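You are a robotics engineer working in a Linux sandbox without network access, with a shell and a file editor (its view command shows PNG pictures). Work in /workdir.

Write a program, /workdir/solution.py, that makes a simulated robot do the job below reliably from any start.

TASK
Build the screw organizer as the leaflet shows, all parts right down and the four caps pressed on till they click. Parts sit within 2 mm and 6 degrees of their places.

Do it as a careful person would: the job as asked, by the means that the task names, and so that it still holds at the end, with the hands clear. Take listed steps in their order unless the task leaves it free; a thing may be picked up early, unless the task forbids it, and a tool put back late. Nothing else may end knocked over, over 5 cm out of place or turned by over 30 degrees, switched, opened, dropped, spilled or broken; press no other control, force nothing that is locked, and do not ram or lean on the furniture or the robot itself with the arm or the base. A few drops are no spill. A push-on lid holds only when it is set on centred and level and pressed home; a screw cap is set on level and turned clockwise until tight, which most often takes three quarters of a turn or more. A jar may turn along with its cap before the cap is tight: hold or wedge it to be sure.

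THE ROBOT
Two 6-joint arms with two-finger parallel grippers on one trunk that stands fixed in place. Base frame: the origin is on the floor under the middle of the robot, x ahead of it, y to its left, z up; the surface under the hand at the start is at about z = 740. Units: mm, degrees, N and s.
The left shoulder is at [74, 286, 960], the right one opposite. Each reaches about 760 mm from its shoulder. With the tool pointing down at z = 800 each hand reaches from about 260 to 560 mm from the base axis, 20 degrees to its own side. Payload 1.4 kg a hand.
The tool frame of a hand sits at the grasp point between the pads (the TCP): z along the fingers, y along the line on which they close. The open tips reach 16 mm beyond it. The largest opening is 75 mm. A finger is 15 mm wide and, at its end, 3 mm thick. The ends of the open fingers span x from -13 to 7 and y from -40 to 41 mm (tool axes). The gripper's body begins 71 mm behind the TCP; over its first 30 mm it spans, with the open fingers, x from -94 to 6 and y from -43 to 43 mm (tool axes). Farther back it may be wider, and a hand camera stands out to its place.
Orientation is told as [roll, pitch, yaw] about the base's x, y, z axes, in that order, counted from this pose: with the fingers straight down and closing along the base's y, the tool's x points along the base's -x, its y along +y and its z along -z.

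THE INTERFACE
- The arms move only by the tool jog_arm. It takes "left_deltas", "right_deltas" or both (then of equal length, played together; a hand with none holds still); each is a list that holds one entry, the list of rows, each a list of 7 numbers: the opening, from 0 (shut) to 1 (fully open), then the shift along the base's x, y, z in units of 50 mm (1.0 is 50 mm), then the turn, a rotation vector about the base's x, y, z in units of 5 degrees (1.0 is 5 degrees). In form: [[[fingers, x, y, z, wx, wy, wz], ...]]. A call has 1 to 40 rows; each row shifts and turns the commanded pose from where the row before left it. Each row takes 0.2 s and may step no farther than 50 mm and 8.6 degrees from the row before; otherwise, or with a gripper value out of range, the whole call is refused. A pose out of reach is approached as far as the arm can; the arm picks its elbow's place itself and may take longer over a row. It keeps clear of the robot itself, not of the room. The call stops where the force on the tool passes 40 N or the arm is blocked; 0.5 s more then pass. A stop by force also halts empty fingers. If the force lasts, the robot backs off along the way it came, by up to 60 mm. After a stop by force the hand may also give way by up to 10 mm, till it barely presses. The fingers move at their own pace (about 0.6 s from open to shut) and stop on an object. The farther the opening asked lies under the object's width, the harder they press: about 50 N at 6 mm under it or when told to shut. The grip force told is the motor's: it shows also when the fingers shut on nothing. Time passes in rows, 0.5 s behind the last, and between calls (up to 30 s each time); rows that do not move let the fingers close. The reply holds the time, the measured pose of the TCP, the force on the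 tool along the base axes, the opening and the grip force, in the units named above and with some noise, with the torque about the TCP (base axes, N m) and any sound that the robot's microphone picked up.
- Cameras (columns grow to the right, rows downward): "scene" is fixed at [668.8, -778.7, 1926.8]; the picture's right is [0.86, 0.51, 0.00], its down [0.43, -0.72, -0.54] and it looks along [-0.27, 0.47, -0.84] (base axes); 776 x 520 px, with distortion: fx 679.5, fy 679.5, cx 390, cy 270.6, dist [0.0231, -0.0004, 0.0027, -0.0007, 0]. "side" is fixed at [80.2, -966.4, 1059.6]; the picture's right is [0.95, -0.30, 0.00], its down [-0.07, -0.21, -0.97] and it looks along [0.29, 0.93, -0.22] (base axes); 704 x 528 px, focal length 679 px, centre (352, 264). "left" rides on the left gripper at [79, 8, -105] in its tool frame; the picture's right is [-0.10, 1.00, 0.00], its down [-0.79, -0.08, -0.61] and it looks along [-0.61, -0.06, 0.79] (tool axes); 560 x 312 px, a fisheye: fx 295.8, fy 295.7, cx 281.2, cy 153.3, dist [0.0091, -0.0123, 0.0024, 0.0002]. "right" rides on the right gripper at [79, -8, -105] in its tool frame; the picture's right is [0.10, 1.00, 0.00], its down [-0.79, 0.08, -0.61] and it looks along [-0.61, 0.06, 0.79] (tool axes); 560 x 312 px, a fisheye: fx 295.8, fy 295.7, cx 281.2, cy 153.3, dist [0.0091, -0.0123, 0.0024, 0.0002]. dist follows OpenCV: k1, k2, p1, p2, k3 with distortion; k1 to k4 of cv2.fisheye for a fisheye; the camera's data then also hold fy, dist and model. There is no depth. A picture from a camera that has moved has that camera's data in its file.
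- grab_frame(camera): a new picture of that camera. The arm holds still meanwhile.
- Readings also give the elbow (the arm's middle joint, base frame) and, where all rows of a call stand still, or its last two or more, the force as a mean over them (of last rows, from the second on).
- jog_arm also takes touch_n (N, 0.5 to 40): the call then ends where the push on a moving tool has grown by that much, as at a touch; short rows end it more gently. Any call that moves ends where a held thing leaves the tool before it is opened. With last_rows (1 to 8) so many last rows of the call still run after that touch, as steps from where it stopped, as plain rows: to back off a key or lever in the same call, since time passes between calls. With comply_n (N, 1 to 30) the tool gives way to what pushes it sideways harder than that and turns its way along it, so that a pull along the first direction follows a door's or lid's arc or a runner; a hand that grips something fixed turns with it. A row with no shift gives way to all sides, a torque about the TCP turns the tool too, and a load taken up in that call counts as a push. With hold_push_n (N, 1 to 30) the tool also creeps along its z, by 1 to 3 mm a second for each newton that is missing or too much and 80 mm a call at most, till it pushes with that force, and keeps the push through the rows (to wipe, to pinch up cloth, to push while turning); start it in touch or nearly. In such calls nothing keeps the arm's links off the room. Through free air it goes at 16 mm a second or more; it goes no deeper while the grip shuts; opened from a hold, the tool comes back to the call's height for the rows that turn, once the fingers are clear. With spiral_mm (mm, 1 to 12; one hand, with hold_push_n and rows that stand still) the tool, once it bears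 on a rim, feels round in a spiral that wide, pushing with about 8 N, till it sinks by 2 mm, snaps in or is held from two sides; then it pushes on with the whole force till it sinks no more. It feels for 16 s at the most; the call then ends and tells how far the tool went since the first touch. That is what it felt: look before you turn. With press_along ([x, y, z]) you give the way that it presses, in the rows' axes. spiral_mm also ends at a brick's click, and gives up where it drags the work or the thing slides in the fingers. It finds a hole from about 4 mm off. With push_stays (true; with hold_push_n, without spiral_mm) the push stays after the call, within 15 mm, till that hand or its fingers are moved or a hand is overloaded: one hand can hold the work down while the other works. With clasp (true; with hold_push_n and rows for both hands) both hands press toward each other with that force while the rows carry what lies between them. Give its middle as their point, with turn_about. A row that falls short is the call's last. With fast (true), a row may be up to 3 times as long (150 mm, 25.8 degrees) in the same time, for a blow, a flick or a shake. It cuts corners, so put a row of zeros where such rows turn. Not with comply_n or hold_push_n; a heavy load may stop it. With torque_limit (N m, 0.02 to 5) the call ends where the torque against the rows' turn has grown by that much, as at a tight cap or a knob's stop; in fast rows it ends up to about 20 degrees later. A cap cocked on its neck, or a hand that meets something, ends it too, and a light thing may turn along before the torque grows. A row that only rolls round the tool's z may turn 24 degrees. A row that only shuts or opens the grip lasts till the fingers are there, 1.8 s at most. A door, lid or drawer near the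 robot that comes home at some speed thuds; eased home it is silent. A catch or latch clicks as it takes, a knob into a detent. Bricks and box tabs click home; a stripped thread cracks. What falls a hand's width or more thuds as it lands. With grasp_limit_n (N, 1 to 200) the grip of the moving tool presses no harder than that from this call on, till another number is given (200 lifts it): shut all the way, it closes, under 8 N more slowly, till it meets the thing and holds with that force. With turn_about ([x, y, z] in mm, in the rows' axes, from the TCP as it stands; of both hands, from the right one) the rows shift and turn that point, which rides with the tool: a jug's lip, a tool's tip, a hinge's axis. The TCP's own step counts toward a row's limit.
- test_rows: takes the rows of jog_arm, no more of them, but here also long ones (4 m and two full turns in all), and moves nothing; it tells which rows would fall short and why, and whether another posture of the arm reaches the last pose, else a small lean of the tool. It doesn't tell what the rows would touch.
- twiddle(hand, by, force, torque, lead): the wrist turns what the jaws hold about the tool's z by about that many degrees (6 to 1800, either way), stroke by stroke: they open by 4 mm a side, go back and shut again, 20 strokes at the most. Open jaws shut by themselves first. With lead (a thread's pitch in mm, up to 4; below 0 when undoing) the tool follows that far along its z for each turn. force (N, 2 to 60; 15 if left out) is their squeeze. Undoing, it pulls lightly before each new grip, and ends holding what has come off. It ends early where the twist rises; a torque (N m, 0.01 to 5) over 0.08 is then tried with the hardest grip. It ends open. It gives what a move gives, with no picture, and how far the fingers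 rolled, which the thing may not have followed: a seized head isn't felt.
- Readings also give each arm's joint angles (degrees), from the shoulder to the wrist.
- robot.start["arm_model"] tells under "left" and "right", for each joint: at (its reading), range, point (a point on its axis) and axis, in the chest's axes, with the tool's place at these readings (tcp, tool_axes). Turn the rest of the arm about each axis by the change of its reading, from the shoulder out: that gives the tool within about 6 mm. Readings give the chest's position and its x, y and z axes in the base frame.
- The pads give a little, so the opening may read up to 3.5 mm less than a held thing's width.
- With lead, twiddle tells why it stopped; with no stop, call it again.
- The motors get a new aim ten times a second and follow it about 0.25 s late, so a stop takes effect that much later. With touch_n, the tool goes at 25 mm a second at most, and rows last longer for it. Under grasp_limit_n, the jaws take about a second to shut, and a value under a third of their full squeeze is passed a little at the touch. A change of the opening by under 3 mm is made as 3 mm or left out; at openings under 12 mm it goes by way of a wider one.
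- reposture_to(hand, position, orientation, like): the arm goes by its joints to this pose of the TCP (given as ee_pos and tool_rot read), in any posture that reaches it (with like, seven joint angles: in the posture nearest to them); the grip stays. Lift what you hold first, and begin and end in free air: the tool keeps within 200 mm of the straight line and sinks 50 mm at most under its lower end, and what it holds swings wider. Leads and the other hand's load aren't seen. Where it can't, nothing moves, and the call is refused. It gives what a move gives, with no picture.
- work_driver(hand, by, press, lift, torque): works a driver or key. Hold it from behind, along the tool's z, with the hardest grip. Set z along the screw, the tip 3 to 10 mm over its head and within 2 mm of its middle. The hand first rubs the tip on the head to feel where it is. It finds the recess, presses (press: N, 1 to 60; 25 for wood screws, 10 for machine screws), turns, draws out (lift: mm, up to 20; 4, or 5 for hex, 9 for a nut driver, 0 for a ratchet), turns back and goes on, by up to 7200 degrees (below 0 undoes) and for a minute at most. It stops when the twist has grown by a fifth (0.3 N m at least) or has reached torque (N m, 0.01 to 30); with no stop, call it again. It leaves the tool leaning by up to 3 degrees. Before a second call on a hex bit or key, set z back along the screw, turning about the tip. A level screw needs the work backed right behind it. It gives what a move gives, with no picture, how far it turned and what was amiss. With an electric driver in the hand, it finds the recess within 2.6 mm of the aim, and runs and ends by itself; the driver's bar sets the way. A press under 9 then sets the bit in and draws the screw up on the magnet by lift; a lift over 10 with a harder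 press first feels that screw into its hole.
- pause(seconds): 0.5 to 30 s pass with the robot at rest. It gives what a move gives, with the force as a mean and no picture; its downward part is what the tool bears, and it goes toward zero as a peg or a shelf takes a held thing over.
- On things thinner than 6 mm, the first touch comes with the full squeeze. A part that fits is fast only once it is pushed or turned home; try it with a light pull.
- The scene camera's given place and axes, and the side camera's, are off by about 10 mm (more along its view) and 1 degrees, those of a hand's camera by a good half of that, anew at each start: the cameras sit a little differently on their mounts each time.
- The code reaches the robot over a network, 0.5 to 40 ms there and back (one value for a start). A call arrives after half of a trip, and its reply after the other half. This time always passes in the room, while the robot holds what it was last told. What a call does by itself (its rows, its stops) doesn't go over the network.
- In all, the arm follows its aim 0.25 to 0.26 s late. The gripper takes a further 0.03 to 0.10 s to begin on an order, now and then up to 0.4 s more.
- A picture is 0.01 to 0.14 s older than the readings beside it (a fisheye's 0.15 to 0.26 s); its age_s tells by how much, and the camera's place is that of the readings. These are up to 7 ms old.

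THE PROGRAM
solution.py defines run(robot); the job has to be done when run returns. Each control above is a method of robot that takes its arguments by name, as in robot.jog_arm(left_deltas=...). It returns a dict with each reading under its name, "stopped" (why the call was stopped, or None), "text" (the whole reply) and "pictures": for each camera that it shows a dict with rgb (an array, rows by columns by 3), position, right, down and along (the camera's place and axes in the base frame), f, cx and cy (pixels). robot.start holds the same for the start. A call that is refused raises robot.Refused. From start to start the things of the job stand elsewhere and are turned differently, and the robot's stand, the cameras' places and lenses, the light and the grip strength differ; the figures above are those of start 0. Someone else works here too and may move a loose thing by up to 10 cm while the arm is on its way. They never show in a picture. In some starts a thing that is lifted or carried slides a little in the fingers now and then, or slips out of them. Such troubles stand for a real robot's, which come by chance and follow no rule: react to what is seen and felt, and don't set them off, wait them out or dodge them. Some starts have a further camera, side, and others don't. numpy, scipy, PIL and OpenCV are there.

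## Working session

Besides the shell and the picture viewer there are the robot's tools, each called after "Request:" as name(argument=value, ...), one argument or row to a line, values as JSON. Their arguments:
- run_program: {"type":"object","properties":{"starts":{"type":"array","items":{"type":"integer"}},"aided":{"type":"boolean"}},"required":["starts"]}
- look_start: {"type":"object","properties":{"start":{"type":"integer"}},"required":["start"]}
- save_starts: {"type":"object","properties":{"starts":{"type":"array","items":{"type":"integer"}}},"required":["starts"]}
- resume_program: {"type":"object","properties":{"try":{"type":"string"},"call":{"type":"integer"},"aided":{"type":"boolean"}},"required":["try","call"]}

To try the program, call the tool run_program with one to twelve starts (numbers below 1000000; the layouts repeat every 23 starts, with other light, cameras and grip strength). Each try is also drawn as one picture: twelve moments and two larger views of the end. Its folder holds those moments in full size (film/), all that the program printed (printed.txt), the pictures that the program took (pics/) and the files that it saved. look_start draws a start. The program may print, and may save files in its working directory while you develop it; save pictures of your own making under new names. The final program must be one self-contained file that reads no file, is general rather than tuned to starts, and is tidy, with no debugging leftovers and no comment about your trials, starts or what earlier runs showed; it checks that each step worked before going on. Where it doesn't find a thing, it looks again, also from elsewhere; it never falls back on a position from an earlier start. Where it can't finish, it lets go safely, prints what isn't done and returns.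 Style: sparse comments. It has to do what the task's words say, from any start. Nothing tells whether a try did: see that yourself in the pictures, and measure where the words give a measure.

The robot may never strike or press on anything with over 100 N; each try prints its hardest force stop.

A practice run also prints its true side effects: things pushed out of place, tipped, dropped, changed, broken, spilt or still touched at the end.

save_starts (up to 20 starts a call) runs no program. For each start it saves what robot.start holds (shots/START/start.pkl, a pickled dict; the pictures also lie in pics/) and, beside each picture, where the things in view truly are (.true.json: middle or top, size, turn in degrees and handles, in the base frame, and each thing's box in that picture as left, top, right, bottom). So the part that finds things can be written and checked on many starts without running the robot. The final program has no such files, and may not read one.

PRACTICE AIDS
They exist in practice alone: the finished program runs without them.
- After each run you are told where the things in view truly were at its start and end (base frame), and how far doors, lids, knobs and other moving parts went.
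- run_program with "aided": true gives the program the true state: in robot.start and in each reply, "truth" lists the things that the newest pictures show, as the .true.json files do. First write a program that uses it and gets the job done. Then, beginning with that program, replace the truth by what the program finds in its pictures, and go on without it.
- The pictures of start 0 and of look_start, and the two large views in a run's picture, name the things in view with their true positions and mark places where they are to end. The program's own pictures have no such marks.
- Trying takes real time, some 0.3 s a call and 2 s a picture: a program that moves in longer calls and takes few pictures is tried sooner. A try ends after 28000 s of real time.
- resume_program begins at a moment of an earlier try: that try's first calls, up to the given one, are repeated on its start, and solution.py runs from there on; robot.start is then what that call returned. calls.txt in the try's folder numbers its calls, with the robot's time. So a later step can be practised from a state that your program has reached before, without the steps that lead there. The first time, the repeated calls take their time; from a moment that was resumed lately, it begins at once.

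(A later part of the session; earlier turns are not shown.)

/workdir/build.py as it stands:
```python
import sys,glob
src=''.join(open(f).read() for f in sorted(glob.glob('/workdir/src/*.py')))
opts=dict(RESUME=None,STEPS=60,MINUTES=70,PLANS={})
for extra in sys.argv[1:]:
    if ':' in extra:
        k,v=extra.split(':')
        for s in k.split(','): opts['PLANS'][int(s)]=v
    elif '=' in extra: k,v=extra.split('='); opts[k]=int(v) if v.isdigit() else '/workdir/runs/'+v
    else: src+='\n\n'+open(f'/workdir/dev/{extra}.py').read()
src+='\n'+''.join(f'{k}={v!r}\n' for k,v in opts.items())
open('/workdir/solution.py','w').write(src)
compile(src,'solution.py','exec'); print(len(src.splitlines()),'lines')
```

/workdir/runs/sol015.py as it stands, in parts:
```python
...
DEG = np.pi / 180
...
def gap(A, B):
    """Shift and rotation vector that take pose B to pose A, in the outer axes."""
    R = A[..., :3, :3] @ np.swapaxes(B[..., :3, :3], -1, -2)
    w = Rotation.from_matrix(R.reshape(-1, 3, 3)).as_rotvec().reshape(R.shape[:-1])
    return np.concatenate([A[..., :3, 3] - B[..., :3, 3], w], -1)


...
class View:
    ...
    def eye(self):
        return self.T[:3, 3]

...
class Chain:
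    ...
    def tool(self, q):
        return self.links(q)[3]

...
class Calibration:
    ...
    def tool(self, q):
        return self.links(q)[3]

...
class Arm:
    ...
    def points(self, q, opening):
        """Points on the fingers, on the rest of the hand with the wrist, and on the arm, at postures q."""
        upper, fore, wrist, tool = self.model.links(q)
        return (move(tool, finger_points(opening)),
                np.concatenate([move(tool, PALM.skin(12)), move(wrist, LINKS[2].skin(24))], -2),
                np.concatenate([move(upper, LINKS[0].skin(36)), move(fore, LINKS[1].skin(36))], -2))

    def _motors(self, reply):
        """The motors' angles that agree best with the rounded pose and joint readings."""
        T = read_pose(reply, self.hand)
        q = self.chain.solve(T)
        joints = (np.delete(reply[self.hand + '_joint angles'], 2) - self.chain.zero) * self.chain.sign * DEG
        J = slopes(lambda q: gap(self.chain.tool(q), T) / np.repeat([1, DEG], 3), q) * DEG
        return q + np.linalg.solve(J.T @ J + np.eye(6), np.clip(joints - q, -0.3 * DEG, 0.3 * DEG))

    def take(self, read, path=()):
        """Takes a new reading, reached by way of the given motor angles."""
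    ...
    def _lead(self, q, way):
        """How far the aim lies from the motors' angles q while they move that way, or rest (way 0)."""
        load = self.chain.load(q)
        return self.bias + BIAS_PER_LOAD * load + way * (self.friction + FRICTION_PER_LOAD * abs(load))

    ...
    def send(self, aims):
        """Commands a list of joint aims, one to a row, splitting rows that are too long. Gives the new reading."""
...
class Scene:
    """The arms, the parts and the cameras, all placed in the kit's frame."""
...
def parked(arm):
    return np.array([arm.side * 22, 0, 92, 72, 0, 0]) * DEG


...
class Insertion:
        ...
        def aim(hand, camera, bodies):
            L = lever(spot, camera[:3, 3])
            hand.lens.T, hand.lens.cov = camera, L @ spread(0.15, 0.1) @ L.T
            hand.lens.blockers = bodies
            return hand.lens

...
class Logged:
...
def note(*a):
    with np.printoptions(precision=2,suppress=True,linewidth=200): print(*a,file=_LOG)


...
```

```bash
cd /workdir && grep -l "regain" runs/*/dev.txt; grep -h "regain\|centre\|stopped" $(grep -l "regain" runs/*/dev.txt | head -1) | cut -c1-330; grep -n -A14 "def regain" runs/sol0*.py old/src_ctx6/* | head -40; sed -n 640,660p runs/015_start70/dev.txt | cut -c1-200; sed -n 800,812p runs/015_start73/dev.txt | cut -c1-200
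```

```text
runs/014_start46/dev.txt
start centre [ 0.17  0.13 -0.23  0.15 -0.1   0.13] band [0.42 1.04 1.02 0.57 0.91 0.77]
again centre [ 0.05  0.23 -0.15  0.13 -0.    0.02] band [0.36 1.4  0.5  0.91 0.72 0.79]
TEXT right ["stopped in row 9 (right hand): the force on the tool changed by as much as was asked; the commanded pose now lies on the row's line, as far along as the tool got"]
the right arm was stopped: stopped in row 9 (right hand): the force on the tool changed by as much as was asked; the commanded pose now lies on the row's line, as far along as the tool got [  2.99 -28.53  44.73] [-0.3 -0.4  1.1]
after touch centre [ 0.03  0.07  0.01 -0.04 -0.14 -0.05] band [0.4  1.   1.01 0.67 0.74 0.8 ]
regained time_s: 36.1 | left_ee_pos: [329.0, 407.7, 1032.7] | left_tool_rot: [-0.3, -16.1, 22.1] | left_ft_force: [-0.4, -1.1, -0.7] | left_ft_torque: [0.01, 0.02, 0.01] | left_opening: 75.1 | left_gripper_force: 0.0 | left [  8.95 -24.18 144.9 ]
after regain centre [-0.09  0.02  0.22 -0.09 -0.07 -0.26] band [0.33 1.27 0.73 0.78 0.73 0.64]
TEXT right ["stopped in row 9 (right hand): the force on the tool changed by as much as was asked; the commanded pose now lies on the row's line, as far along as the tool got"]
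the right arm was stopped: stopped in row 9 (right hand): the force on the tool changed by as much as was asked; the commanded pose now lies on the row's line, as far along as the tool got [  1.8  -29.76  44.79] [-0.7  0.9  1.7]
after touch centre [-0.13 -0.15  0.31 -0.2   0.02 -0.03] band [0.36 1.19 0.84 0.71 0.72 0.68]
regained time_s: 57.6 | left_ee_pos: [329.1, 407.7, 1032.7] | left_tool_rot: [-0.3, -16.1, 22.1] | left_ft_force: [-0.1, -0.4, 0.4] | left_ft_torque: [0.0, 0.0, 0.02] | left_opening: 75.1 | left_gripper_force: 0.1 | left_jo [  8.36 -25.71 143.57]
after regain centre [-0.03 -0.02  0.31 -0.32 -0.06 -0.05] band [0.4  1.27 0.76 0.74 0.75 0.71]
TEXT right ['stops so far: 1, the hardest at 40 N', 'stopped in row 4 (right hand): the force on the tool passed its limit at 40 N (the readings are from after the stop); the commanded pose is now the measured one']
the right arm was stopped: stopped in row 4 (right hand): the force on the tool passed its limit at 40 N (the readings are from after the stop); the commanded pose is now the measured one [  4.02 -28.82  44.94] [ 0.2 -0.1 -0.6]
after force centre [-0.16  0.2  -0.12 -0.22 -0.14 -0.08] band [0.37 1.1  0.9  0.75 0.84 0.81]
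regained time_s: 77.5 | left_ee_pos: [329.1, 407.6, 1032.7] | left_tool_rot: [-0.3, -16.1, 22.1] | left_ft_force: [0.3, 0.4, 0.5] | left_ft_torque: [0.0, -0.03, -0.01] | left_opening: 75.1 | left_gripper_force: 0.1 | left_j [  8.06 -25.34 142.59]
after regain centre [0.06 0.11 0.   0.12 0.08 0.19] band [0.39 1.25 0.69 0.83 0.8  0.7 ]
runs/sol013.py:913:    def regain(self):
runs/sol013.py-914-        """After a stop, the robot's aim is not the one that was sent; in free air it is set anew."""
runs/sol013.py-915-        T = self.chain.tool(self.read)
runs/sol013.py-916-        angles = Rotation.from_matrix(T[:3, :3] * [-1, 1, -1]).as_euler('xyz', degrees=True)
runs/sol013.py-917-        try:
runs/sol013.py-918-            reply = self.robot.reposture_to(hand=self.hand, position=T[:3, 3].tolist(), orientation=angles.tolist())
runs/sol013.py-919-        except self.robot.Refused:
runs/sol013.py-920-            return
runs/sol013.py-921-        self.aim, self.aim_known, self.bias = self.read, True, BIAS.copy()
runs/sol013.py-922-        self.take(self._motors(reply))
runs/sol013.py-923-
runs/sol013.py-924-    def follow(self, path, free=True, **options):
runs/sol013.py-925-        """Moves the links along joint angles, one to a row. Unless free, the tool may meet something."""
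runs/sol013.py-926-        path = np.where(abs(np.asarray(path) - self.q).max(0) < 0.1 * DEG, self.q, path)
runs/sol013.py-927-        steps = np.diff(np.vstack([self.q, path]), axis=0)
--
runs/sol014.py:990:    def regain(self):
runs/sol014.py-991-        """After a stop, the robot's aim is not the one that was sent; in free air it is set anew."""
runs/sol014.py-992-        T = self.chain.tool(self.read)
runs/sol014.py-993-        angles = Rotation.from_matrix(T[:3, :3] * [-1, 1, -1]).as_euler('xyz', degrees=True)
runs/sol014.py-994-        try:
runs/sol014.py-995-            reply = self.robot.reposture_to(hand=self.hand, position=T[:3, 3].tolist(), orientation=angles.tolist())
runs/sol014.py-996-        except self.robot.Refused:
runs/sol014.py-997-            return
runs/sol014.py-998-        self.aim, self.aim_known, self.bias = self.read, True, BIAS.copy()
runs/sol014.py-999-        self.take(self._motors(reply))
runs/sol014.py-1000-
runs/sol014.py-1001-    def follow(self, path, free=True, **options):
runs/sol014.py-1002-        """Moves the links along joint angles, one to a row. Unless free, the tool may meet something."""
runs/sol014.py-1003-        path = np.where(abs(np.asarray(path) - self.q).max(0) < 0.1 * DEG, self.q, path)
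runs/sol014.py-1004-        steps = np.diff(np.vstack([self.q, path]), axis=0)
--
old/src_ctx6/d_arm.py:248:    def regain(self):
old/src_ctx6/d_arm.py-249-        """After a stop, the robot's aim is not the one that was sent; in free air it is set anew."""
old/src_ctx6/d_arm.py-250-        T = self.chain.tool(self.read)
old/src_ctx6/d_arm.py-251-        angles = Rotation.from_matrix(T[:3, :3] * [-1, 1, -1]).as_euler('xyz', degrees=True)
old/src_ctx6/d_arm.py-252-        try:
old/src_ctx6/d_arm.py-253-            reply = self.robot.reposture_to(hand=self.hand, position=T[:3, 3].tolist(), orientation=angles.tolist())
old/src_ctx6/d_arm.py-254-        except self.robot.Refused:
old/src_ctx6/d_arm.py-255-            return
   bundle [0.6] [-2.6   0.01 -0.78  0.44  0.1  -0.61]
 DIP long divider 0 2 felt -1.6 seen -1.6 [ 1.5  -2.19  1.57] [0.07 0.01]
    cam right [ 0.05  0.03  0.27 -0.01 -0.05 -0.01] q 0.79 n 528
    cam left [ 0.04 -0.15  0.01 -0.01  0.   -0.02] q 0.76 n 607
   bundle [0.61] [-2.57 -0.05 -0.89  0.51  0.12 -0.61]
 DIP long divider 0 2 felt -1.2 seen -1.4 [ 1.32 -2.3   1.43] [0.07 0.01]
  watcher [0.47 0.54 0.55 0.59] 40 own 0.98
TEXT left ['left hand out of reach, approached as far as the arm can: row 32 (row 32: the arm would meet the other arm; short by 3.0 mm and 0.0 degrees)']
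TROUBLE the left arm was stopped: out of reach
TEXT right ['right hand out of reach, approached as far as the arm can: row 1 (row 1: the arm would meet the other arm; short by 22.0 mm and 1.0 degrees)']
TROUBLE the right arm was stopped: out of reach
TEXT right ['right hand out of reach, approached as far as the arm can: row 1 (row 1: the arm would meet the other arm; short by 29.0 mm and 1.0 degrees)']
TROUBLE the right arm was stopped: out of reach
TEXT right ['right hand out of reach, approached as far as the arm can: row 1 (row 1: the arm would meet the other arm; short by 4.0 mm and 1.0 degrees)']
TROUBLE the right arm was stopped: out of reach
TEXT right ['right hand out of reach, approached as far as the arm can: row 1 (row 1: the arm would meet the other arm; short by 4.0 mm and 1.0 degrees)']
TROUBLE the right arm was stopped: out of reach
TEXT right ['right hand out of reach, approached as far as the arm can: row 1 (row 1: the arm would meet the other arm; short by 4.0 mm and 1.0 degrees)']
TROUBLE the right arm was stopped: out of reach
TEXT right ['right hand out of reach, approached as far as the arm can: row 1 (row 1: the arm would meet the other arm; short by 5.0 mm and 1.0 degrees)']
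TROUBLE the right arm was stopped: out of reach
   trim [ 3.43  2.65  3.2   2.2   5.81  6.09  1.07 -0.52 -0.07] [-0.    1.17 -0.    0.36 -0.   -0.03]
   trim [-8.61 -8.68 -8.14 -8.49 -4.71 -5.4  -0.52  1.19 -0.11] [-0.   -0.98 -0.   -0.97 -0.   -0.  ]
   trim [ 1.28  0.44  1.36  0.26  0.51  0.39  0.42  0.17 -0.09] [-0.   -0.   -0.    0.11 -0.   -0.  ]
    cam right [-0.74  0.16  0.55 -0.02  0.05 -0.02] q 0.71 n 1004
    cam left [ 0.1   0.25 -0.09 -0.01  0.03  0.03] q 0.56 n 503
   bundle [0.71 0.16 0.14] [ 0.69  0.15  3.07  0.48 -9.45  0.11] [-1.38 -0.24 -0.   -0.01 -1.26  0.24] [-0.6  -0.55 -0.06  0.16 -0.49  0.22]
  lineup [ 3.56 -3.06  3.4  -6.97 -1.37 -1.3  -0.09 -0.12 -1.39]
   trim [ 3.56 -3.06  3.4  -6.97 -1.37 -1.3  -0.09 -0.12 -1.39] [-0.   -0.31 -0.   -0.   -0.67 -1.36]
   trim [ 3.85  4.05  3.4   2.56  6.2   6.69  0.96 -0.83 -0.38] [-0.    1.26 -0.    0.52 -0.   -0.4 ]
TEXT right ["right hand out of reach, approached as far as the arm can: row 1 (row 1: the arm can't take that pose from this posture; short by 27.0 mm and 4.0 degrees)"]
TROUBLE the right arm was stopped: out of reach
kit [-0.03  0.18  0.    0.    0.   -0.01] q 0.72 n 1042
=== step 6 call 616 t 781.9 real 2396 cpu 96
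```

```bash
cd /workdir && cat > dev/quant.py <<'EOF'
import os, traceback
def run(robot):
    robot=Logged(robot); s=int(os.getcwd().split('start')[-1].split('_')[0])
    try: quant(robot,s)
    except Exception: note(traceback.format_exc())
def quant(robot,s):
    sc=Scene(robot); L,R=sc.arms
    def raw(arm,rows):
        rows=np.array(rows,float)/np.repeat([50,5],3)
        r=robot.jog_arm(**{arm.hand+'_deltas':[[[1.0,*x] for x in rows.tolist()]]})
        extra=[l for l in r['text'].split('\n') if not l.startswith(('left_','right_','chest','time_s'))]
        if extra: note('  TEXT',extra)
        return r
    def probe(arm,tag):
        c=arm.aim.copy(); out=[]
        for w in (1,-1):
            q=arm.send(list(np.linspace(arm.aim,c+w*3*DEG,4)[1:])+[c+w*3*DEG]*3); out.append(q-arm.aim)
        arm.take(arm.send(np.linspace(arm.aim,c,3)[1:])); d=(out[0]+out[1])/2+arm._lead(c,0)
        note(tag,'joints',d/DEG,'cart',gap(arm.chain.tool(c+d),arm.chain.tool(c))/np.repeat([1,DEG],3))
    def sync(arm,q,like=True):
        T=arm.chain.tool(q); ang=Rotation.from_matrix(T[:3,:3]*[-1,1,-1]).as_euler('xyz',degrees=True); t=robot.t; before=arm.read
        kw=dict(like=np.insert(q/DEG*arm.chain.sign+arm.chain.zero,2,0).tolist()) if like else {}
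        try: r=robot.reposture_to(hand=arm.hand,position=T[:3,3].tolist(),orientation=ang.tolist(),**kw)
        except robot.Refused as e: note('  refused',e); return
        arm.aim=q; arm.take(arm._motors(r)); note('  sync %.1f s'%(r['time_s']-t),'moved',(arm.read-before)/DEG,'off',(arm.read-q)/DEG,[l for l in r['text'].split('\n') if not l.startswith(('left_','right_','chest','time_s'))])
    def goto(arm,q): arm.take(arm.send(list(np.linspace(arm.aim,q,12)[1:])+[q]*2))
    goto(L,parked(L)); goto(R,parked(R))
    if s==0:
        goto(R,np.array([-22,0,92,72,0,0])*DEG); probe(R,'start')
        for name,k,step,n in (('rot z .049',5,.049,2),('rot z .0049',5,.0049,10),('rot x .0049',3,.0049,10),('shift .049',1,.049,4),('rot z .00049',5,.00049,0)):
            if not n: continue
            e=np.eye(6)[k]
            for _ in range(n): raw(R,[e*step]*39+[-e*step*39])
            probe(R,name+' expect %.2f'%(-step*39*n)); sync(R,R.aim); probe(R,' after')
    if s==1:
        goto(R,np.array([-22,-5,92,35,20,30])*DEG); probe(R,'start')
        for name,k,step,n in (('rot x .01',3,.01,10),('rot y .01',4,.01,10),('rot x .0049',3,.0049,10)):
            e=np.eye(6)[k]
            for _ in range(n): raw(R,[e*step]*39+[-e*step*39])
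            probe(R,name); sync(R,R.aim,False); probe(R,' after')
    if s==2:
        q=np.array([-10,25,50,95,0,0])*DEG; goto(R,q); probe(R,'start'); sync(R,R.aim); sync(R,R.aim+0.3*DEG); sync(R,R.read); probe(R,'synced')
        for rows in ([[20,0,0,0,0,0]]*5,[[20,0,0,0,0,0]]*5+[[-20,0,0,0,0,0]]*5):
            goto(R,q); T0=R.chain.tool(R.aim)
            r=raw(R,rows); R.take(R._motors(r)); note('read',R.read/DEG,gap(R.chain.tool(R.read),T0)[:3])
            r=raw(R,[[0]*6]*3); R.take(R._motors(r)); note('read',R.read/DEG,gap(R.chain.tool(R.read),T0)[:3])
            r=raw(R,[[-10,0,0,0,0,0]]*3); R.take(R._motors(r)); note('read',R.read/DEG,gap(R.chain.tool(R.read),T0)[:3])
            sync(R,R.read); goto(R,q); probe(R,'after far')
        goto(L,np.array([-25,0,92,72,0,0])*DEG); goto(R,parked(R))
        def near(): 
            a,b=(np.vstack(x.points(x.read,75)) for x in (L,R)); return cKDTree(a).query(b)[0].min()
        for k in range(14):
            r=raw(R,[[0,15,0,0,0,0]]*(8 if near()>170 else 2 if near()>60 else 1)+[[0]*6]); R.take(R._motors(r)); L.take(L._motors(r)); note('near',near(),r['right_ee_pos'],r['left_ee_pos'])
            if 'short' in r['text'] or r['stopped']: break
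        for arm,rows in ((R,[[0]*6]*2),(L,[[0]*6]*2),(L,[[0,0,2,0,0,0]]*2)):
            r=raw(arm,rows); R.take(R._motors(r)); L.take(L._motors(r)); note('still',near(),r['right_ee_pos'],r['left_ee_pos'])
        sync(R,R.read); sync(L,L.read)
        r=raw(R,[[0,-15,0,0,0,0]]*6); R.take(R._motors(r)); note('back',near(),r['right_ee_pos']); sync(R,R.read); probe(R,'after arm')
EOF
python build.py log quant
```

```text
2620 lines
```

Request:
run_program(
  starts=[0,1,2],
)

```text
start 0: the program ran to its end; ended at 273 s after 60 calls; force stops 0; side effects: none; picture: runs/016_start0/film.png
truly, at the start (base frame, mm): corner post middle [269.0, 151.0, 775.0], turned -178.0 degrees; corner post middle [264.0, 224.0, 775.0], turned 8.0 degrees; corner post middle [533.0, 102.0, 775.0], turned -143.0 degrees; corner post middle [581.0, 189.0, 775.0], turned -156.0 degrees; long wall middle [482.0, 190.0, 778.0], turned -90.0 degrees; long wall middle [424.0, 190.0, 778.0], turned -90.0 degrees; short wall middle [366.0, 190.0, 778.0], turned -90.0 degrees; short wall middle [308.0, 190.0, 778.0], turned -90.0 degrees; long divider middle [424.0, -430.0, 777.0], turned -90.0 degrees; cross divider middle [308.0, -430.0, 775.0], turned -90.0 degrees; long divider middle [482.0, -430.0, 777.0], turned -90.0 degrees; cross divider middle [366.0, -430.0, 775.0], turned -90.0 degrees; post cap middle [260.0, -233.0, 751.0], turned -48.0 degrees; post cap middle [366.0, -288.0, 762.0], turned -90.0 degrees; post cap middle [424.0, -288.0, 762.0], turned -90.0 degrees; post cap middle [534.0, -227.0, 751.0], turned 121.0 degrees
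truly, at the end (base frame, mm): corner post middle [269.0, 151.0, 775.0], turned -178.0 degrees; corner post middle [264.0, 224.0, 775.0], turned 8.0 degrees; corner post middle [533.0, 102.0, 775.0], turned -143.0 degrees; corner post middle [581.0, 189.0, 775.0], turned -156.0 degrees; long wall middle [482.0, 190.0, 778.0], turned -90.0 degrees; long wall middle [424.0, 190.0, 778.0], turned -90.0 degrees; short wall middle [366.0, 190.0, 778.0], turned -90.0 degrees; short wall middle [308.0, 190.0, 778.0], turned -90.0 degrees; long divider middle [424.0, -430.0, 777.0], turned -90.0 degrees; cross divider middle [308.0, -430.0, 775.0], turned -90.0 degrees; long divider middle [482.0, -430.0, 777.0], turned -90.0 degrees; cross divider middle [366.0, -430.0, 775.0], turned -90.0 degrees; post cap middle [260.0, -233.0, 751.0], turned -48.0 degrees; post cap middle [366.0, -288.0, 762.0], turned -90.0 degrees; post cap middle [424.0, -288.0, 762.0], turned -90.0 degrees; post cap middle [534.0, -227.0, 751.0], turned 121.0 degrees

start 1: the program ran to its end; ended at 298 s after 57 calls; force stops 0; side effects: none; picture: runs/016_start1/film.png
truly, at the start (base frame, mm): corner post middle [335.0, 280.0, 775.0], turned -55.0 degrees; corner post middle [318.0, 218.0, 775.0], turned -136.0 degrees; corner post middle [674.0, 363.0, 775.0], turned -144.0 degrees; corner post middle [633.0, 208.0, 775.0], turned 93.0 degrees; long wall middle [582.0, 340.0, 778.0], turned -90.0 degrees; long wall middle [524.0, 340.0, 778.0], turned -90.0 degrees; short wall middle [466.0, 340.0, 778.0], turned -90.0 degrees; short wall middle [408.0, 340.0, 778.0], turned -90.0 degrees; long divider middle [524.0, -280.0, 777.0], turned -90.0 degrees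; cross divider middle [408.0, -280.0, 775.0], turned -90.0 degrees; long divider middle [582.0, -280.0, 777.0], turned -90.0 degrees; cross divider middle [466.0, -280.0, 775.0], turned -90.0 degrees; post cap middle [330.0, -171.0, 751.0], turned 134.0 degrees; post cap middle [467.0, -167.0, 760.0], turned -118.0 degrees; post cap middle [524.0, -138.0, 762.0], turned -90.0 degrees; post cap middle [636.0, -101.0, 751.0], turned 52.0 degrees
truly, at the end (base frame, mm): corner post middle [335.0, 280.0, 775.0], turned -55.0 degrees; corner post middle [318.0, 218.0, 775.0], turned -136.0 degrees; corner post middle [674.0, 363.0, 775.0], turned -144.0 degrees; corner post middle [633.0, 208.0, 775.0], turned 93.0 degrees; long wall middle [582.0, 340.0, 778.0], turned -90.0 degrees; long wall middle [524.0, 340.0, 778.0], turned -90.0 degrees; short wall middle [466.0, 340.0, 778.0], turned -90.0 degrees; short wall middle [408.0, 340.0, 778.0], turned -90.0 degrees; long divider middle [524.0, -280.0, 777.0], turned -90.0 degrees; cross divider middle [408.0, -280.0, 775.0], turned -90.0 degrees; long divider middle [582.0, -280.0, 777.0], turned -90.0 degrees; cross divider middle [466.0, -280.0, 775.0], turned -90.0 degrees; post cap middle [330.0, -171.0, 751.0], turned 134.0 degrees; post cap middle [467.0, -167.0, 760.0], turned -118.0 degrees; post cap middle [524.0, -138.0, 762.0], turned -90.0 degrees; post cap middle [636.0, -101.0, 751.0], turned 52.0 degrees

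start 2: the program ran to its end; ended at 75 s after 46 calls; force stops 0; side effects: none; picture: runs/016_start2/film.png
truly, at the start (base frame, mm): corner post middle [312.0, 330.0, 775.0], turned -35.0 degrees; corner post middle [281.0, 403.0, 752.0], turned 86.0 degrees; corner post middle [584.0, 404.0, 775.0], turned -62.0 degrees; corner post middle [580.0, 222.0, 775.0], turned 31.0 degrees; long wall middle [532.0, 340.0, 778.0], turned -90.0 degrees; long wall middle [474.0, 340.0, 778.0], turned -90.0 degrees; short wall middle [416.0, 340.0, 778.0], turned -90.0 degrees; short wall middle [358.0, 340.0, 778.0], turned -90.0 degrees; long divider middle [474.0, -280.0, 777.0], turned -90.0 degrees; cross divider middle [358.0, -280.0, 775.0], turned -90.0 degrees; long divider middle [532.0, -280.0, 777.0], turned -90.0 degrees; cross divider middle [416.0, -280.0, 775.0], turned -90.0 degrees; post cap middle [302.0, -153.0, 751.0], turned 97.0 degrees; post cap middle [386.0, -171.0, 760.0], turned -178.0 degrees; post cap middle [474.0, -138.0, 762.0], turned -90.0 degrees; post cap middle [581.0, -110.0, 751.0], turned -32.0 degrees
truly, at the end (base frame, mm): corner post middle [312.0, 330.0, 775.0], turned -35.0 degrees; corner post middle [281.0, 403.0, 752.0], turned 86.0 degrees; corner post middle [584.0, 404.0, 775.0], turned -62.0 degrees; corner post middle [580.0, 222.0, 775.0], turned 31.0 degrees; long wall middle [532.0, 340.0, 778.0], turned -90.0 degrees; long wall middle [474.0, 340.0, 778.0], turned -90.0 degrees; short wall middle [416.0, 340.0, 778.0], turned -90.0 degrees; short wall middle [358.0, 340.0, 778.0], turned -90.0 degrees; long divider middle [474.0, -280.0, 777.0], turned -90.0 degrees; cross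 divider middle [358.0, -280.0, 775.0], turned -90.0 degrees; long divider middle [532.0, -280.0, 777.0], turned -90.0 degrees; cross divider middle [416.0, -280.0, 775.0], turned -90.0 degrees; post cap middle [302.0, -153.0, 751.0], turned 97.0 degrees; post cap middle [386.0, -171.0, 760.0], turned -178.0 degrees; post cap middle [474.0, -138.0, 762.0], turned -90.0 degrees; post cap middle [581.0, -110.0, 751.0], turned -32.0 degrees
```

```bash
cd /workdir && for s in 0 1 2; do echo == $s; cut -c1-330 runs/016_start$s/dev.txt; done
```

```text
== 0
start joints [ 0.07 -0.4   0.1  -0.13  0.06  0.05] cart [-0.19  0.33  1.46 -0.2  -0.38  0.01]
  TEXT ["right joints allow a turn about the tool's z of: [120.0, -120.0]"]
  TEXT ["right joints allow a turn about the tool's z of: [120.0, -120.0]"]
rot z .049 expect -3.82 joints [-0.07 -0.23  0.05 -0.05 -0.11 -0.14] cart [-0.29 -0.05  0.88 -0.02 -0.24  0.09]
  sync 0.8 s moved [-0.02  0.16 -0.    0.54  0.28  0.38] off [-0.21 -0.45 -0.88 -0.55 -0.71 -0.69] []
 after joints [ 0.03 -0.21 -0.24  0.26  0.06 -0.06] cart [-0.57  0.16  2.02 -0.14 -0.15  0.08]
  TEXT ["right joints allow a turn about the tool's z of: [120.0, -120.0]"]
  TEXT ["right joints allow a turn about the tool's z of: [120.0, -120.0]"]
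  TEXT ["right joints allow a turn about the tool's z of: [120.0, -120.0]"]
  TEXT ["right joints allow a turn about the tool's z of: [120.0, -120.0]"]
  TEXT ["right joints allow a turn about the tool's z of: [120.0, -120.0]"]
  TEXT ["right joints allow a turn about the tool's z of: [120.0, -120.0]"]
  TEXT ["right joints allow a turn about the tool's z of: [120.0, -120.0]"]
  TEXT ["right joints allow a turn about the tool's z of: [120.0, -120.0]"]
  TEXT ["right joints allow a turn about the tool's z of: [120.0, -120.0]"]
  TEXT ["right joints allow a turn about the tool's z of: [120.0, -120.0]"]
rot z .0049 expect -1.91 joints [ 0.03 -0.17 -0.29  0.08  0.49  1.79] cart [ 0.46 -0.05  2.16 -0.12 -0.38 -1.82]
  sync 0.7 s moved [ 0.04  0.03  0.05  0.47  0.21 -0.03] off [-0.32 -0.54 -0.83 -0.56 -0.38  0.72] []
 after joints [ 0.01 -0.24 -0.21  0.06 -0.06 -0.08] cart [ 0.17  0.11  2.11 -0.11 -0.37  0.1 ]
  TEXT ["right joints allow a turn about the tool's z of: [120.0, -120.0]"]
  TEXT ["right joints allow a turn about the tool's z of: [120.0, -120.0]"]
  TEXT ["right joints allow a turn about the tool's z of: [120.0, -120.0]"]
  TEXT ["right joints allow a turn about the tool's z of: [120.0, -120.0]"]
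  TEXT ["right joints allow a turn about the tool's z of: [120.0, -120.0]"]
  TEXT ["right joints allow a turn about the tool's z of: [120.0, -120.0]"]
  TEXT ["right joints allow a turn about the tool's z of: [120.0, -120.0]"]
  TEXT ["right joints allow a turn about the tool's z of: [120.0, -120.0]"]
  TEXT ["right joints allow a turn about the tool's z of: [120.0, -120.0]"]
  TEXT ["right joints allow a turn about the tool's z of: [120.0, -120.0]"]
rot x .0049 expect -1.91 joints [ 0.96 -0.76  0.66 -0.64  1.95  0.39] cart [-0.58 -0.27  0.82 -1.91 -0.05  0.04]
  sync 0.8 s moved [-0.34  0.48  0.01  0.82 -0.21  0.28] off [ 0.43 -0.96  0.08 -1.14  0.79 -0.33] []
 after joints [ 0.05 -0.38  0.1  -0.05  0.06  0.04] cart [-0.52  0.31  1.35 -0.17 -0.29 -0.01]
  TEXT ["right joints allow a turn about the tool's z of: [120.0, -120.0]"]
  TEXT ["right joints allow a turn about the tool's z of: [120.0, -120.0]"]
  TEXT ["right joints allow a turn about the tool's z of: [120.0, -120.0]"]
  TEXT ["right joints allow a turn about the tool's z of: [120.0, -120.0]"]
shift .049 expect -7.64 joints [-1.39  0.46 -0.72  0.16 -0.34 -1.42] cart [-0.65 -7.49  1.16 -0.1  -0.07  0.07]
  sync 0.7 s moved [ 1.39  0.29 -0.03  0.4   0.56  1.21] off [-0.29  0.02 -1.12 -0.52 -0.7  -0.87] []
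 after joints [-0.19 -0.24 -0.05  0.01 -0.21 -0.27] cart [-0.37 -0.44  1.37  0.01 -0.31  0.13]
== 1
start joints [ 0.19 -0.49  0.14 -0.13  0.21  0.04] cart [-0.95  1.26  2.92 -0.26 -0.44 -0.01]
  TEXT ["right joints allow a turn about the tool's z of: [90.0, -150.0]"]
  TEXT ["right joints allow a turn about the tool's z of: [90.0, -150.0]"]
  TEXT ["right joints allow a turn about the tool's z of: [90.0, -150.0]"]
  TEXT ["right joints allow a turn about the tool's z of: [90.0, -150.0]"]
  TEXT ["right joints allow a turn about the tool's z of: [90.0, -150.0]"]
  TEXT ["right joints allow a turn about the tool's z of: [90.0, -150.0]"]
  TEXT ["right joints allow a turn about the tool's z of: [90.0, -150.0]"]
  TEXT ["right joints allow a turn about the tool's z of: [90.0, -150.0]"]
  TEXT ["right joints allow a turn about the tool's z of: [90.0, -150.0]"]
  TEXT ["right joints allow a turn about the tool's z of: [90.0, -150.0]"]
rot x .01 joints [-0.11 -0.34 -0.06 -0.13 -0.23  0.04] cart [-0.57  0.08  3.15 -0.06 -0.56  0.06]
  sync 0.8 s moved [0.03 0.06 0.12 0.22 0.2  0.2 ] off [-0.44 -0.68 -0.44 -1.34 -1.2  -0.79] []
 after joints [-0.04 -0.34 -0.16 -0.12 -0.18  0.02] cart [-0.31  0.38  3.9  -0.13 -0.63  0.1 ]
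  TEXT ["right joints allow a turn about the tool's z of: [90.0, -150.0]"]
  TEXT ["right joints allow a turn about the tool's z of: [90.0, -150.0]"]
  TEXT ["right joints allow a turn about the tool's z of: [90.0, -150.0]"]
  TEXT ["right joints allow a turn about the tool's z of: [90.0, -150.0]"]
  TEXT ["right joints allow a turn about the tool's z of: [90.0, -150.0]"]
  TEXT ["right joints allow a turn about the tool's z of: [90.0, -150.0]"]
  TEXT ["right joints allow a turn about the tool's z of: [90.0, -150.0]"]
  TEXT ["right joints allow a turn about the tool's z of: [90.0, -150.0]"]
  TEXT ["right joints allow a turn about the tool's z of: [90.0, -150.0]"]
  TEXT ["right joints allow a turn about the tool's z of: [90.0, -150.0]"]
rot y .01 joints [-0.05 -0.12 -0.48  0.18 -0.1   0.01] cart [-0.19 -0.01  3.76 -0.1  -0.41  0.03]
  sync 0.7 s moved [0.13 0.14 0.06 0.19 0.7  0.29] off [-0.36 -0.75 -0.53 -1.17 -0.61 -0.8 ] []
 after joints [-0.01 -0.24 -0.23  0.03 -0.06 -0.03] cart [-0.43  0.26  3.28 -0.15 -0.41  0.06]
  TEXT ["right joints allow a turn about the tool's z of: [90.0, -150.0]"]
  TEXT ["right joints allow a turn about the tool's z of: [90.0, -150.0]"]
  TEXT ["right joints allow a turn about the tool's z of: [90.0, -150.0]"]
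  TEXT ["right joints allow a turn about the tool's z of: [90.0, -150.0]"]
  TEXT ["right joints allow a turn about the tool's z of: [90.0, -150.0]"]
  TEXT ["right joints allow a turn about the tool's z of: [90.0, -150.0]"]
  TEXT ["right joints allow a turn about the tool's z of: [90.0, -150.0]"]
  TEXT ["right joints allow a turn about the tool's z of: [90.0, -150.0]"]
  TEXT ["right joints allow a turn about the tool's z of: [90.0, -150.0]"]
  TEXT ["right joints allow a turn about the tool's z of: [90.0, -150.0]"]
rot x .0049 joints [ 0.57 -1.04  1.5  -2.02  1.42 -1.09] cart [-0.97 -0.21  2.86 -1.93 -0.5  -0.12]
  sync 0.8 s moved [-0.13  0.52  0.15  1.77  0.18  1.38] off [ 0.   -0.81  0.59 -1.28  0.28 -0.81] []
 after joints [ 0.02 -0.16 -0.41  0.13  0.11  0.  ] cart [-0.36 -0.05  3.75 -0.22 -0.38 -0.08]
== 2
start joints [ 0.05 -0.46  0.01 -0.08  0.05  0.16] cart [-0.58  0.4   2.92 -0.09 -0.52 -0.12]
  sync 0.7 s moved [0.03 0.19 0.01 0.41 0.2  0.31] off [-0.31 -1.08 -0.61 -0.75 -0.97 -0.68] []
  sync 0.7 s moved [ 0.1  -0.02  0.86 -0.1   0.27  0.1 ] off [-0.51 -1.4  -0.05 -1.15 -1.   -0.89] []
  sync 0.8 s moved [-0.05  0.02 -0.07  0.03  0.    0.07] off [-0.05  0.02 -0.07  0.03  0.    0.07] []
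synced joints [-0.12 -0.32 -0.09  0.21 -0.01 -0.01] cart [-1.49 -0.51  2.28 -0.03 -0.2  -0.1 ]
  TEXT ['right hand out of reach, approached as far as the arm can: row 1 (row 1: joint 4 at its end (1 is at the shoulder); short by 11.0 mm and 0.0 degrees)', "right joints allow a turn about the tool's z of: [120.0, -120.0]"]
read [-10.36  26.81  47.25  87.37  -0.76  -0.42] [ 9.46 -2.24  0.55]
  TEXT ["right joints allow a turn about the tool's z of: [120.0, -120.0]"]
read [-10.19  26.78  47.29  87.38  -0.74  -0.24] [ 9.49 -1.05  0.57]
  TEXT ["right joints allow a turn about the tool's z of: [120.0, -120.0]"]
read [-10.54  19.47  59.03  84.97  -0.79  -0.32] [-20.93   2.26  -4.55]
  sync 0.8 s moved [ 0.04  0.06  0.27 -0.4  -0.01  0.02] off [ 0.04  0.06  0.27 -0.4  -0.01  0.02] []
after far joints [ 0.01 -0.13 -0.42  0.39  0.07  0.02] cart [-1.06  0.08  2.47 -0.09 -0.15 -0.03]
  TEXT ['right hand out of reach, approached as far as the arm can: row 1 (row 1: joint 4 at its end (1 is at the shoulder); short by 11.0 mm and 0.0 degrees)', "right joints allow a turn about the tool's z of: [120.0, -120.0]"]
read [-10.14  26.88  47.29  87.38  -0.66  -0.41] [ 9.69 -1.05 -0.13]
  TEXT ["right joints allow a turn about the tool's z of: [120.0, -120.0]"]
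read [-10.13  26.83  47.35  87.33  -0.7   -0.36] [ 9.7  -0.85 -0.02]
  TEXT ["right joints allow a turn about the tool's z of: [120.0, -120.0]"]
read [-10.46  19.7   58.88  85.1   -0.73  -0.47] [-20.62   2.44  -5.34]
  sync 0.8 s moved [ 0.07  0.03  0.21 -0.32 -0.04  0.03] off [ 0.07  0.03  0.21 -0.32 -0.04  0.03] []
after far joints [-0.11 -0.35  0.03 -0.02  0.07 -0.16] cart [-0.91 -0.94  2.1  -0.17 -0.31  0.02]
  TEXT ["right joints allow a turn about the tool's z of: [90.0, -150.0]"]
near 319.6288771301236 [335.7, -288.5, 1030.9] [320.7, 179.7, 1026.9]
  TEXT ["right joints allow a turn about the tool's z of: [70.0, -180.0]"]
near 203.06741286354227 [328.2, -169.4, 1030.9] [320.5, 179.6, 1027.3]
  TEXT ["right joints allow a turn about the tool's z of: [50.0, -30.0]"]
near 71.72221487898064 [327.9, -49.3, 1033.2] [320.6, 179.5, 1027.5]
  TEXT ['right hand out of reach, approached as far as the arm can: row 2 (row 2: joint 4 at its end (1 is at the shoulder); short by 8.0 mm and 0.0 degrees)', "right joints allow a turn about the tool's z of: [50.0, 0.0]"]
near 52.8688489324946 [328.4, -27.1, 1032.9] [320.6, 179.4, 1027.6]
  TEXT ["right joints allow a turn about the tool's z of: [50.0, 0.0]"]
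still 52.94030439110934 [328.5, -27.2, 1032.9] [320.6, 179.4, 1027.6]
  TEXT ["left joints allow a turn about the tool's z of: [120.0, -120.0]"]
still 52.84766988583661 [328.5, -27.2, 1032.9] [320.6, 179.3, 1027.7]
  TEXT ["left joints allow a turn about the tool's z of: [120.0, -120.0]"]
still 53.35248026370504 [328.5, -27.1, 1033.0] [322.1, 178.5, 1029.8]
  sync 0.8 s moved [-0.11 -0.02 -0.02 -0.02 -0.12 -0.06] off [-0.11 -0.02 -0.02 -0.02 -0.12 -0.06] []
  sync 0.7 s moved [ 0.09  0.01  0.01 -0.01  0.08 -0.  ] off [ 0.09  0.01  0.01 -0.01  0.08 -0.  ] []
  TEXT ["right joints allow a turn about the tool's z of: [60.0, -180.0]"]
back 140.67742133313274 [328.6, -117.1, 1031.2]
  sync 0.8 s moved [ 0.08  0.04  0.24 -0.47 -0.05 -0.37] off [ 0.08  0.04  0.24 -0.47 -0.05 -0.37] []
after arm joints [ 0.07 -0.14 -0.17 -0.01  0.14 -0.02] cart [ 0.33  0.2   1.53  0.06 -0.34  0.07]
```

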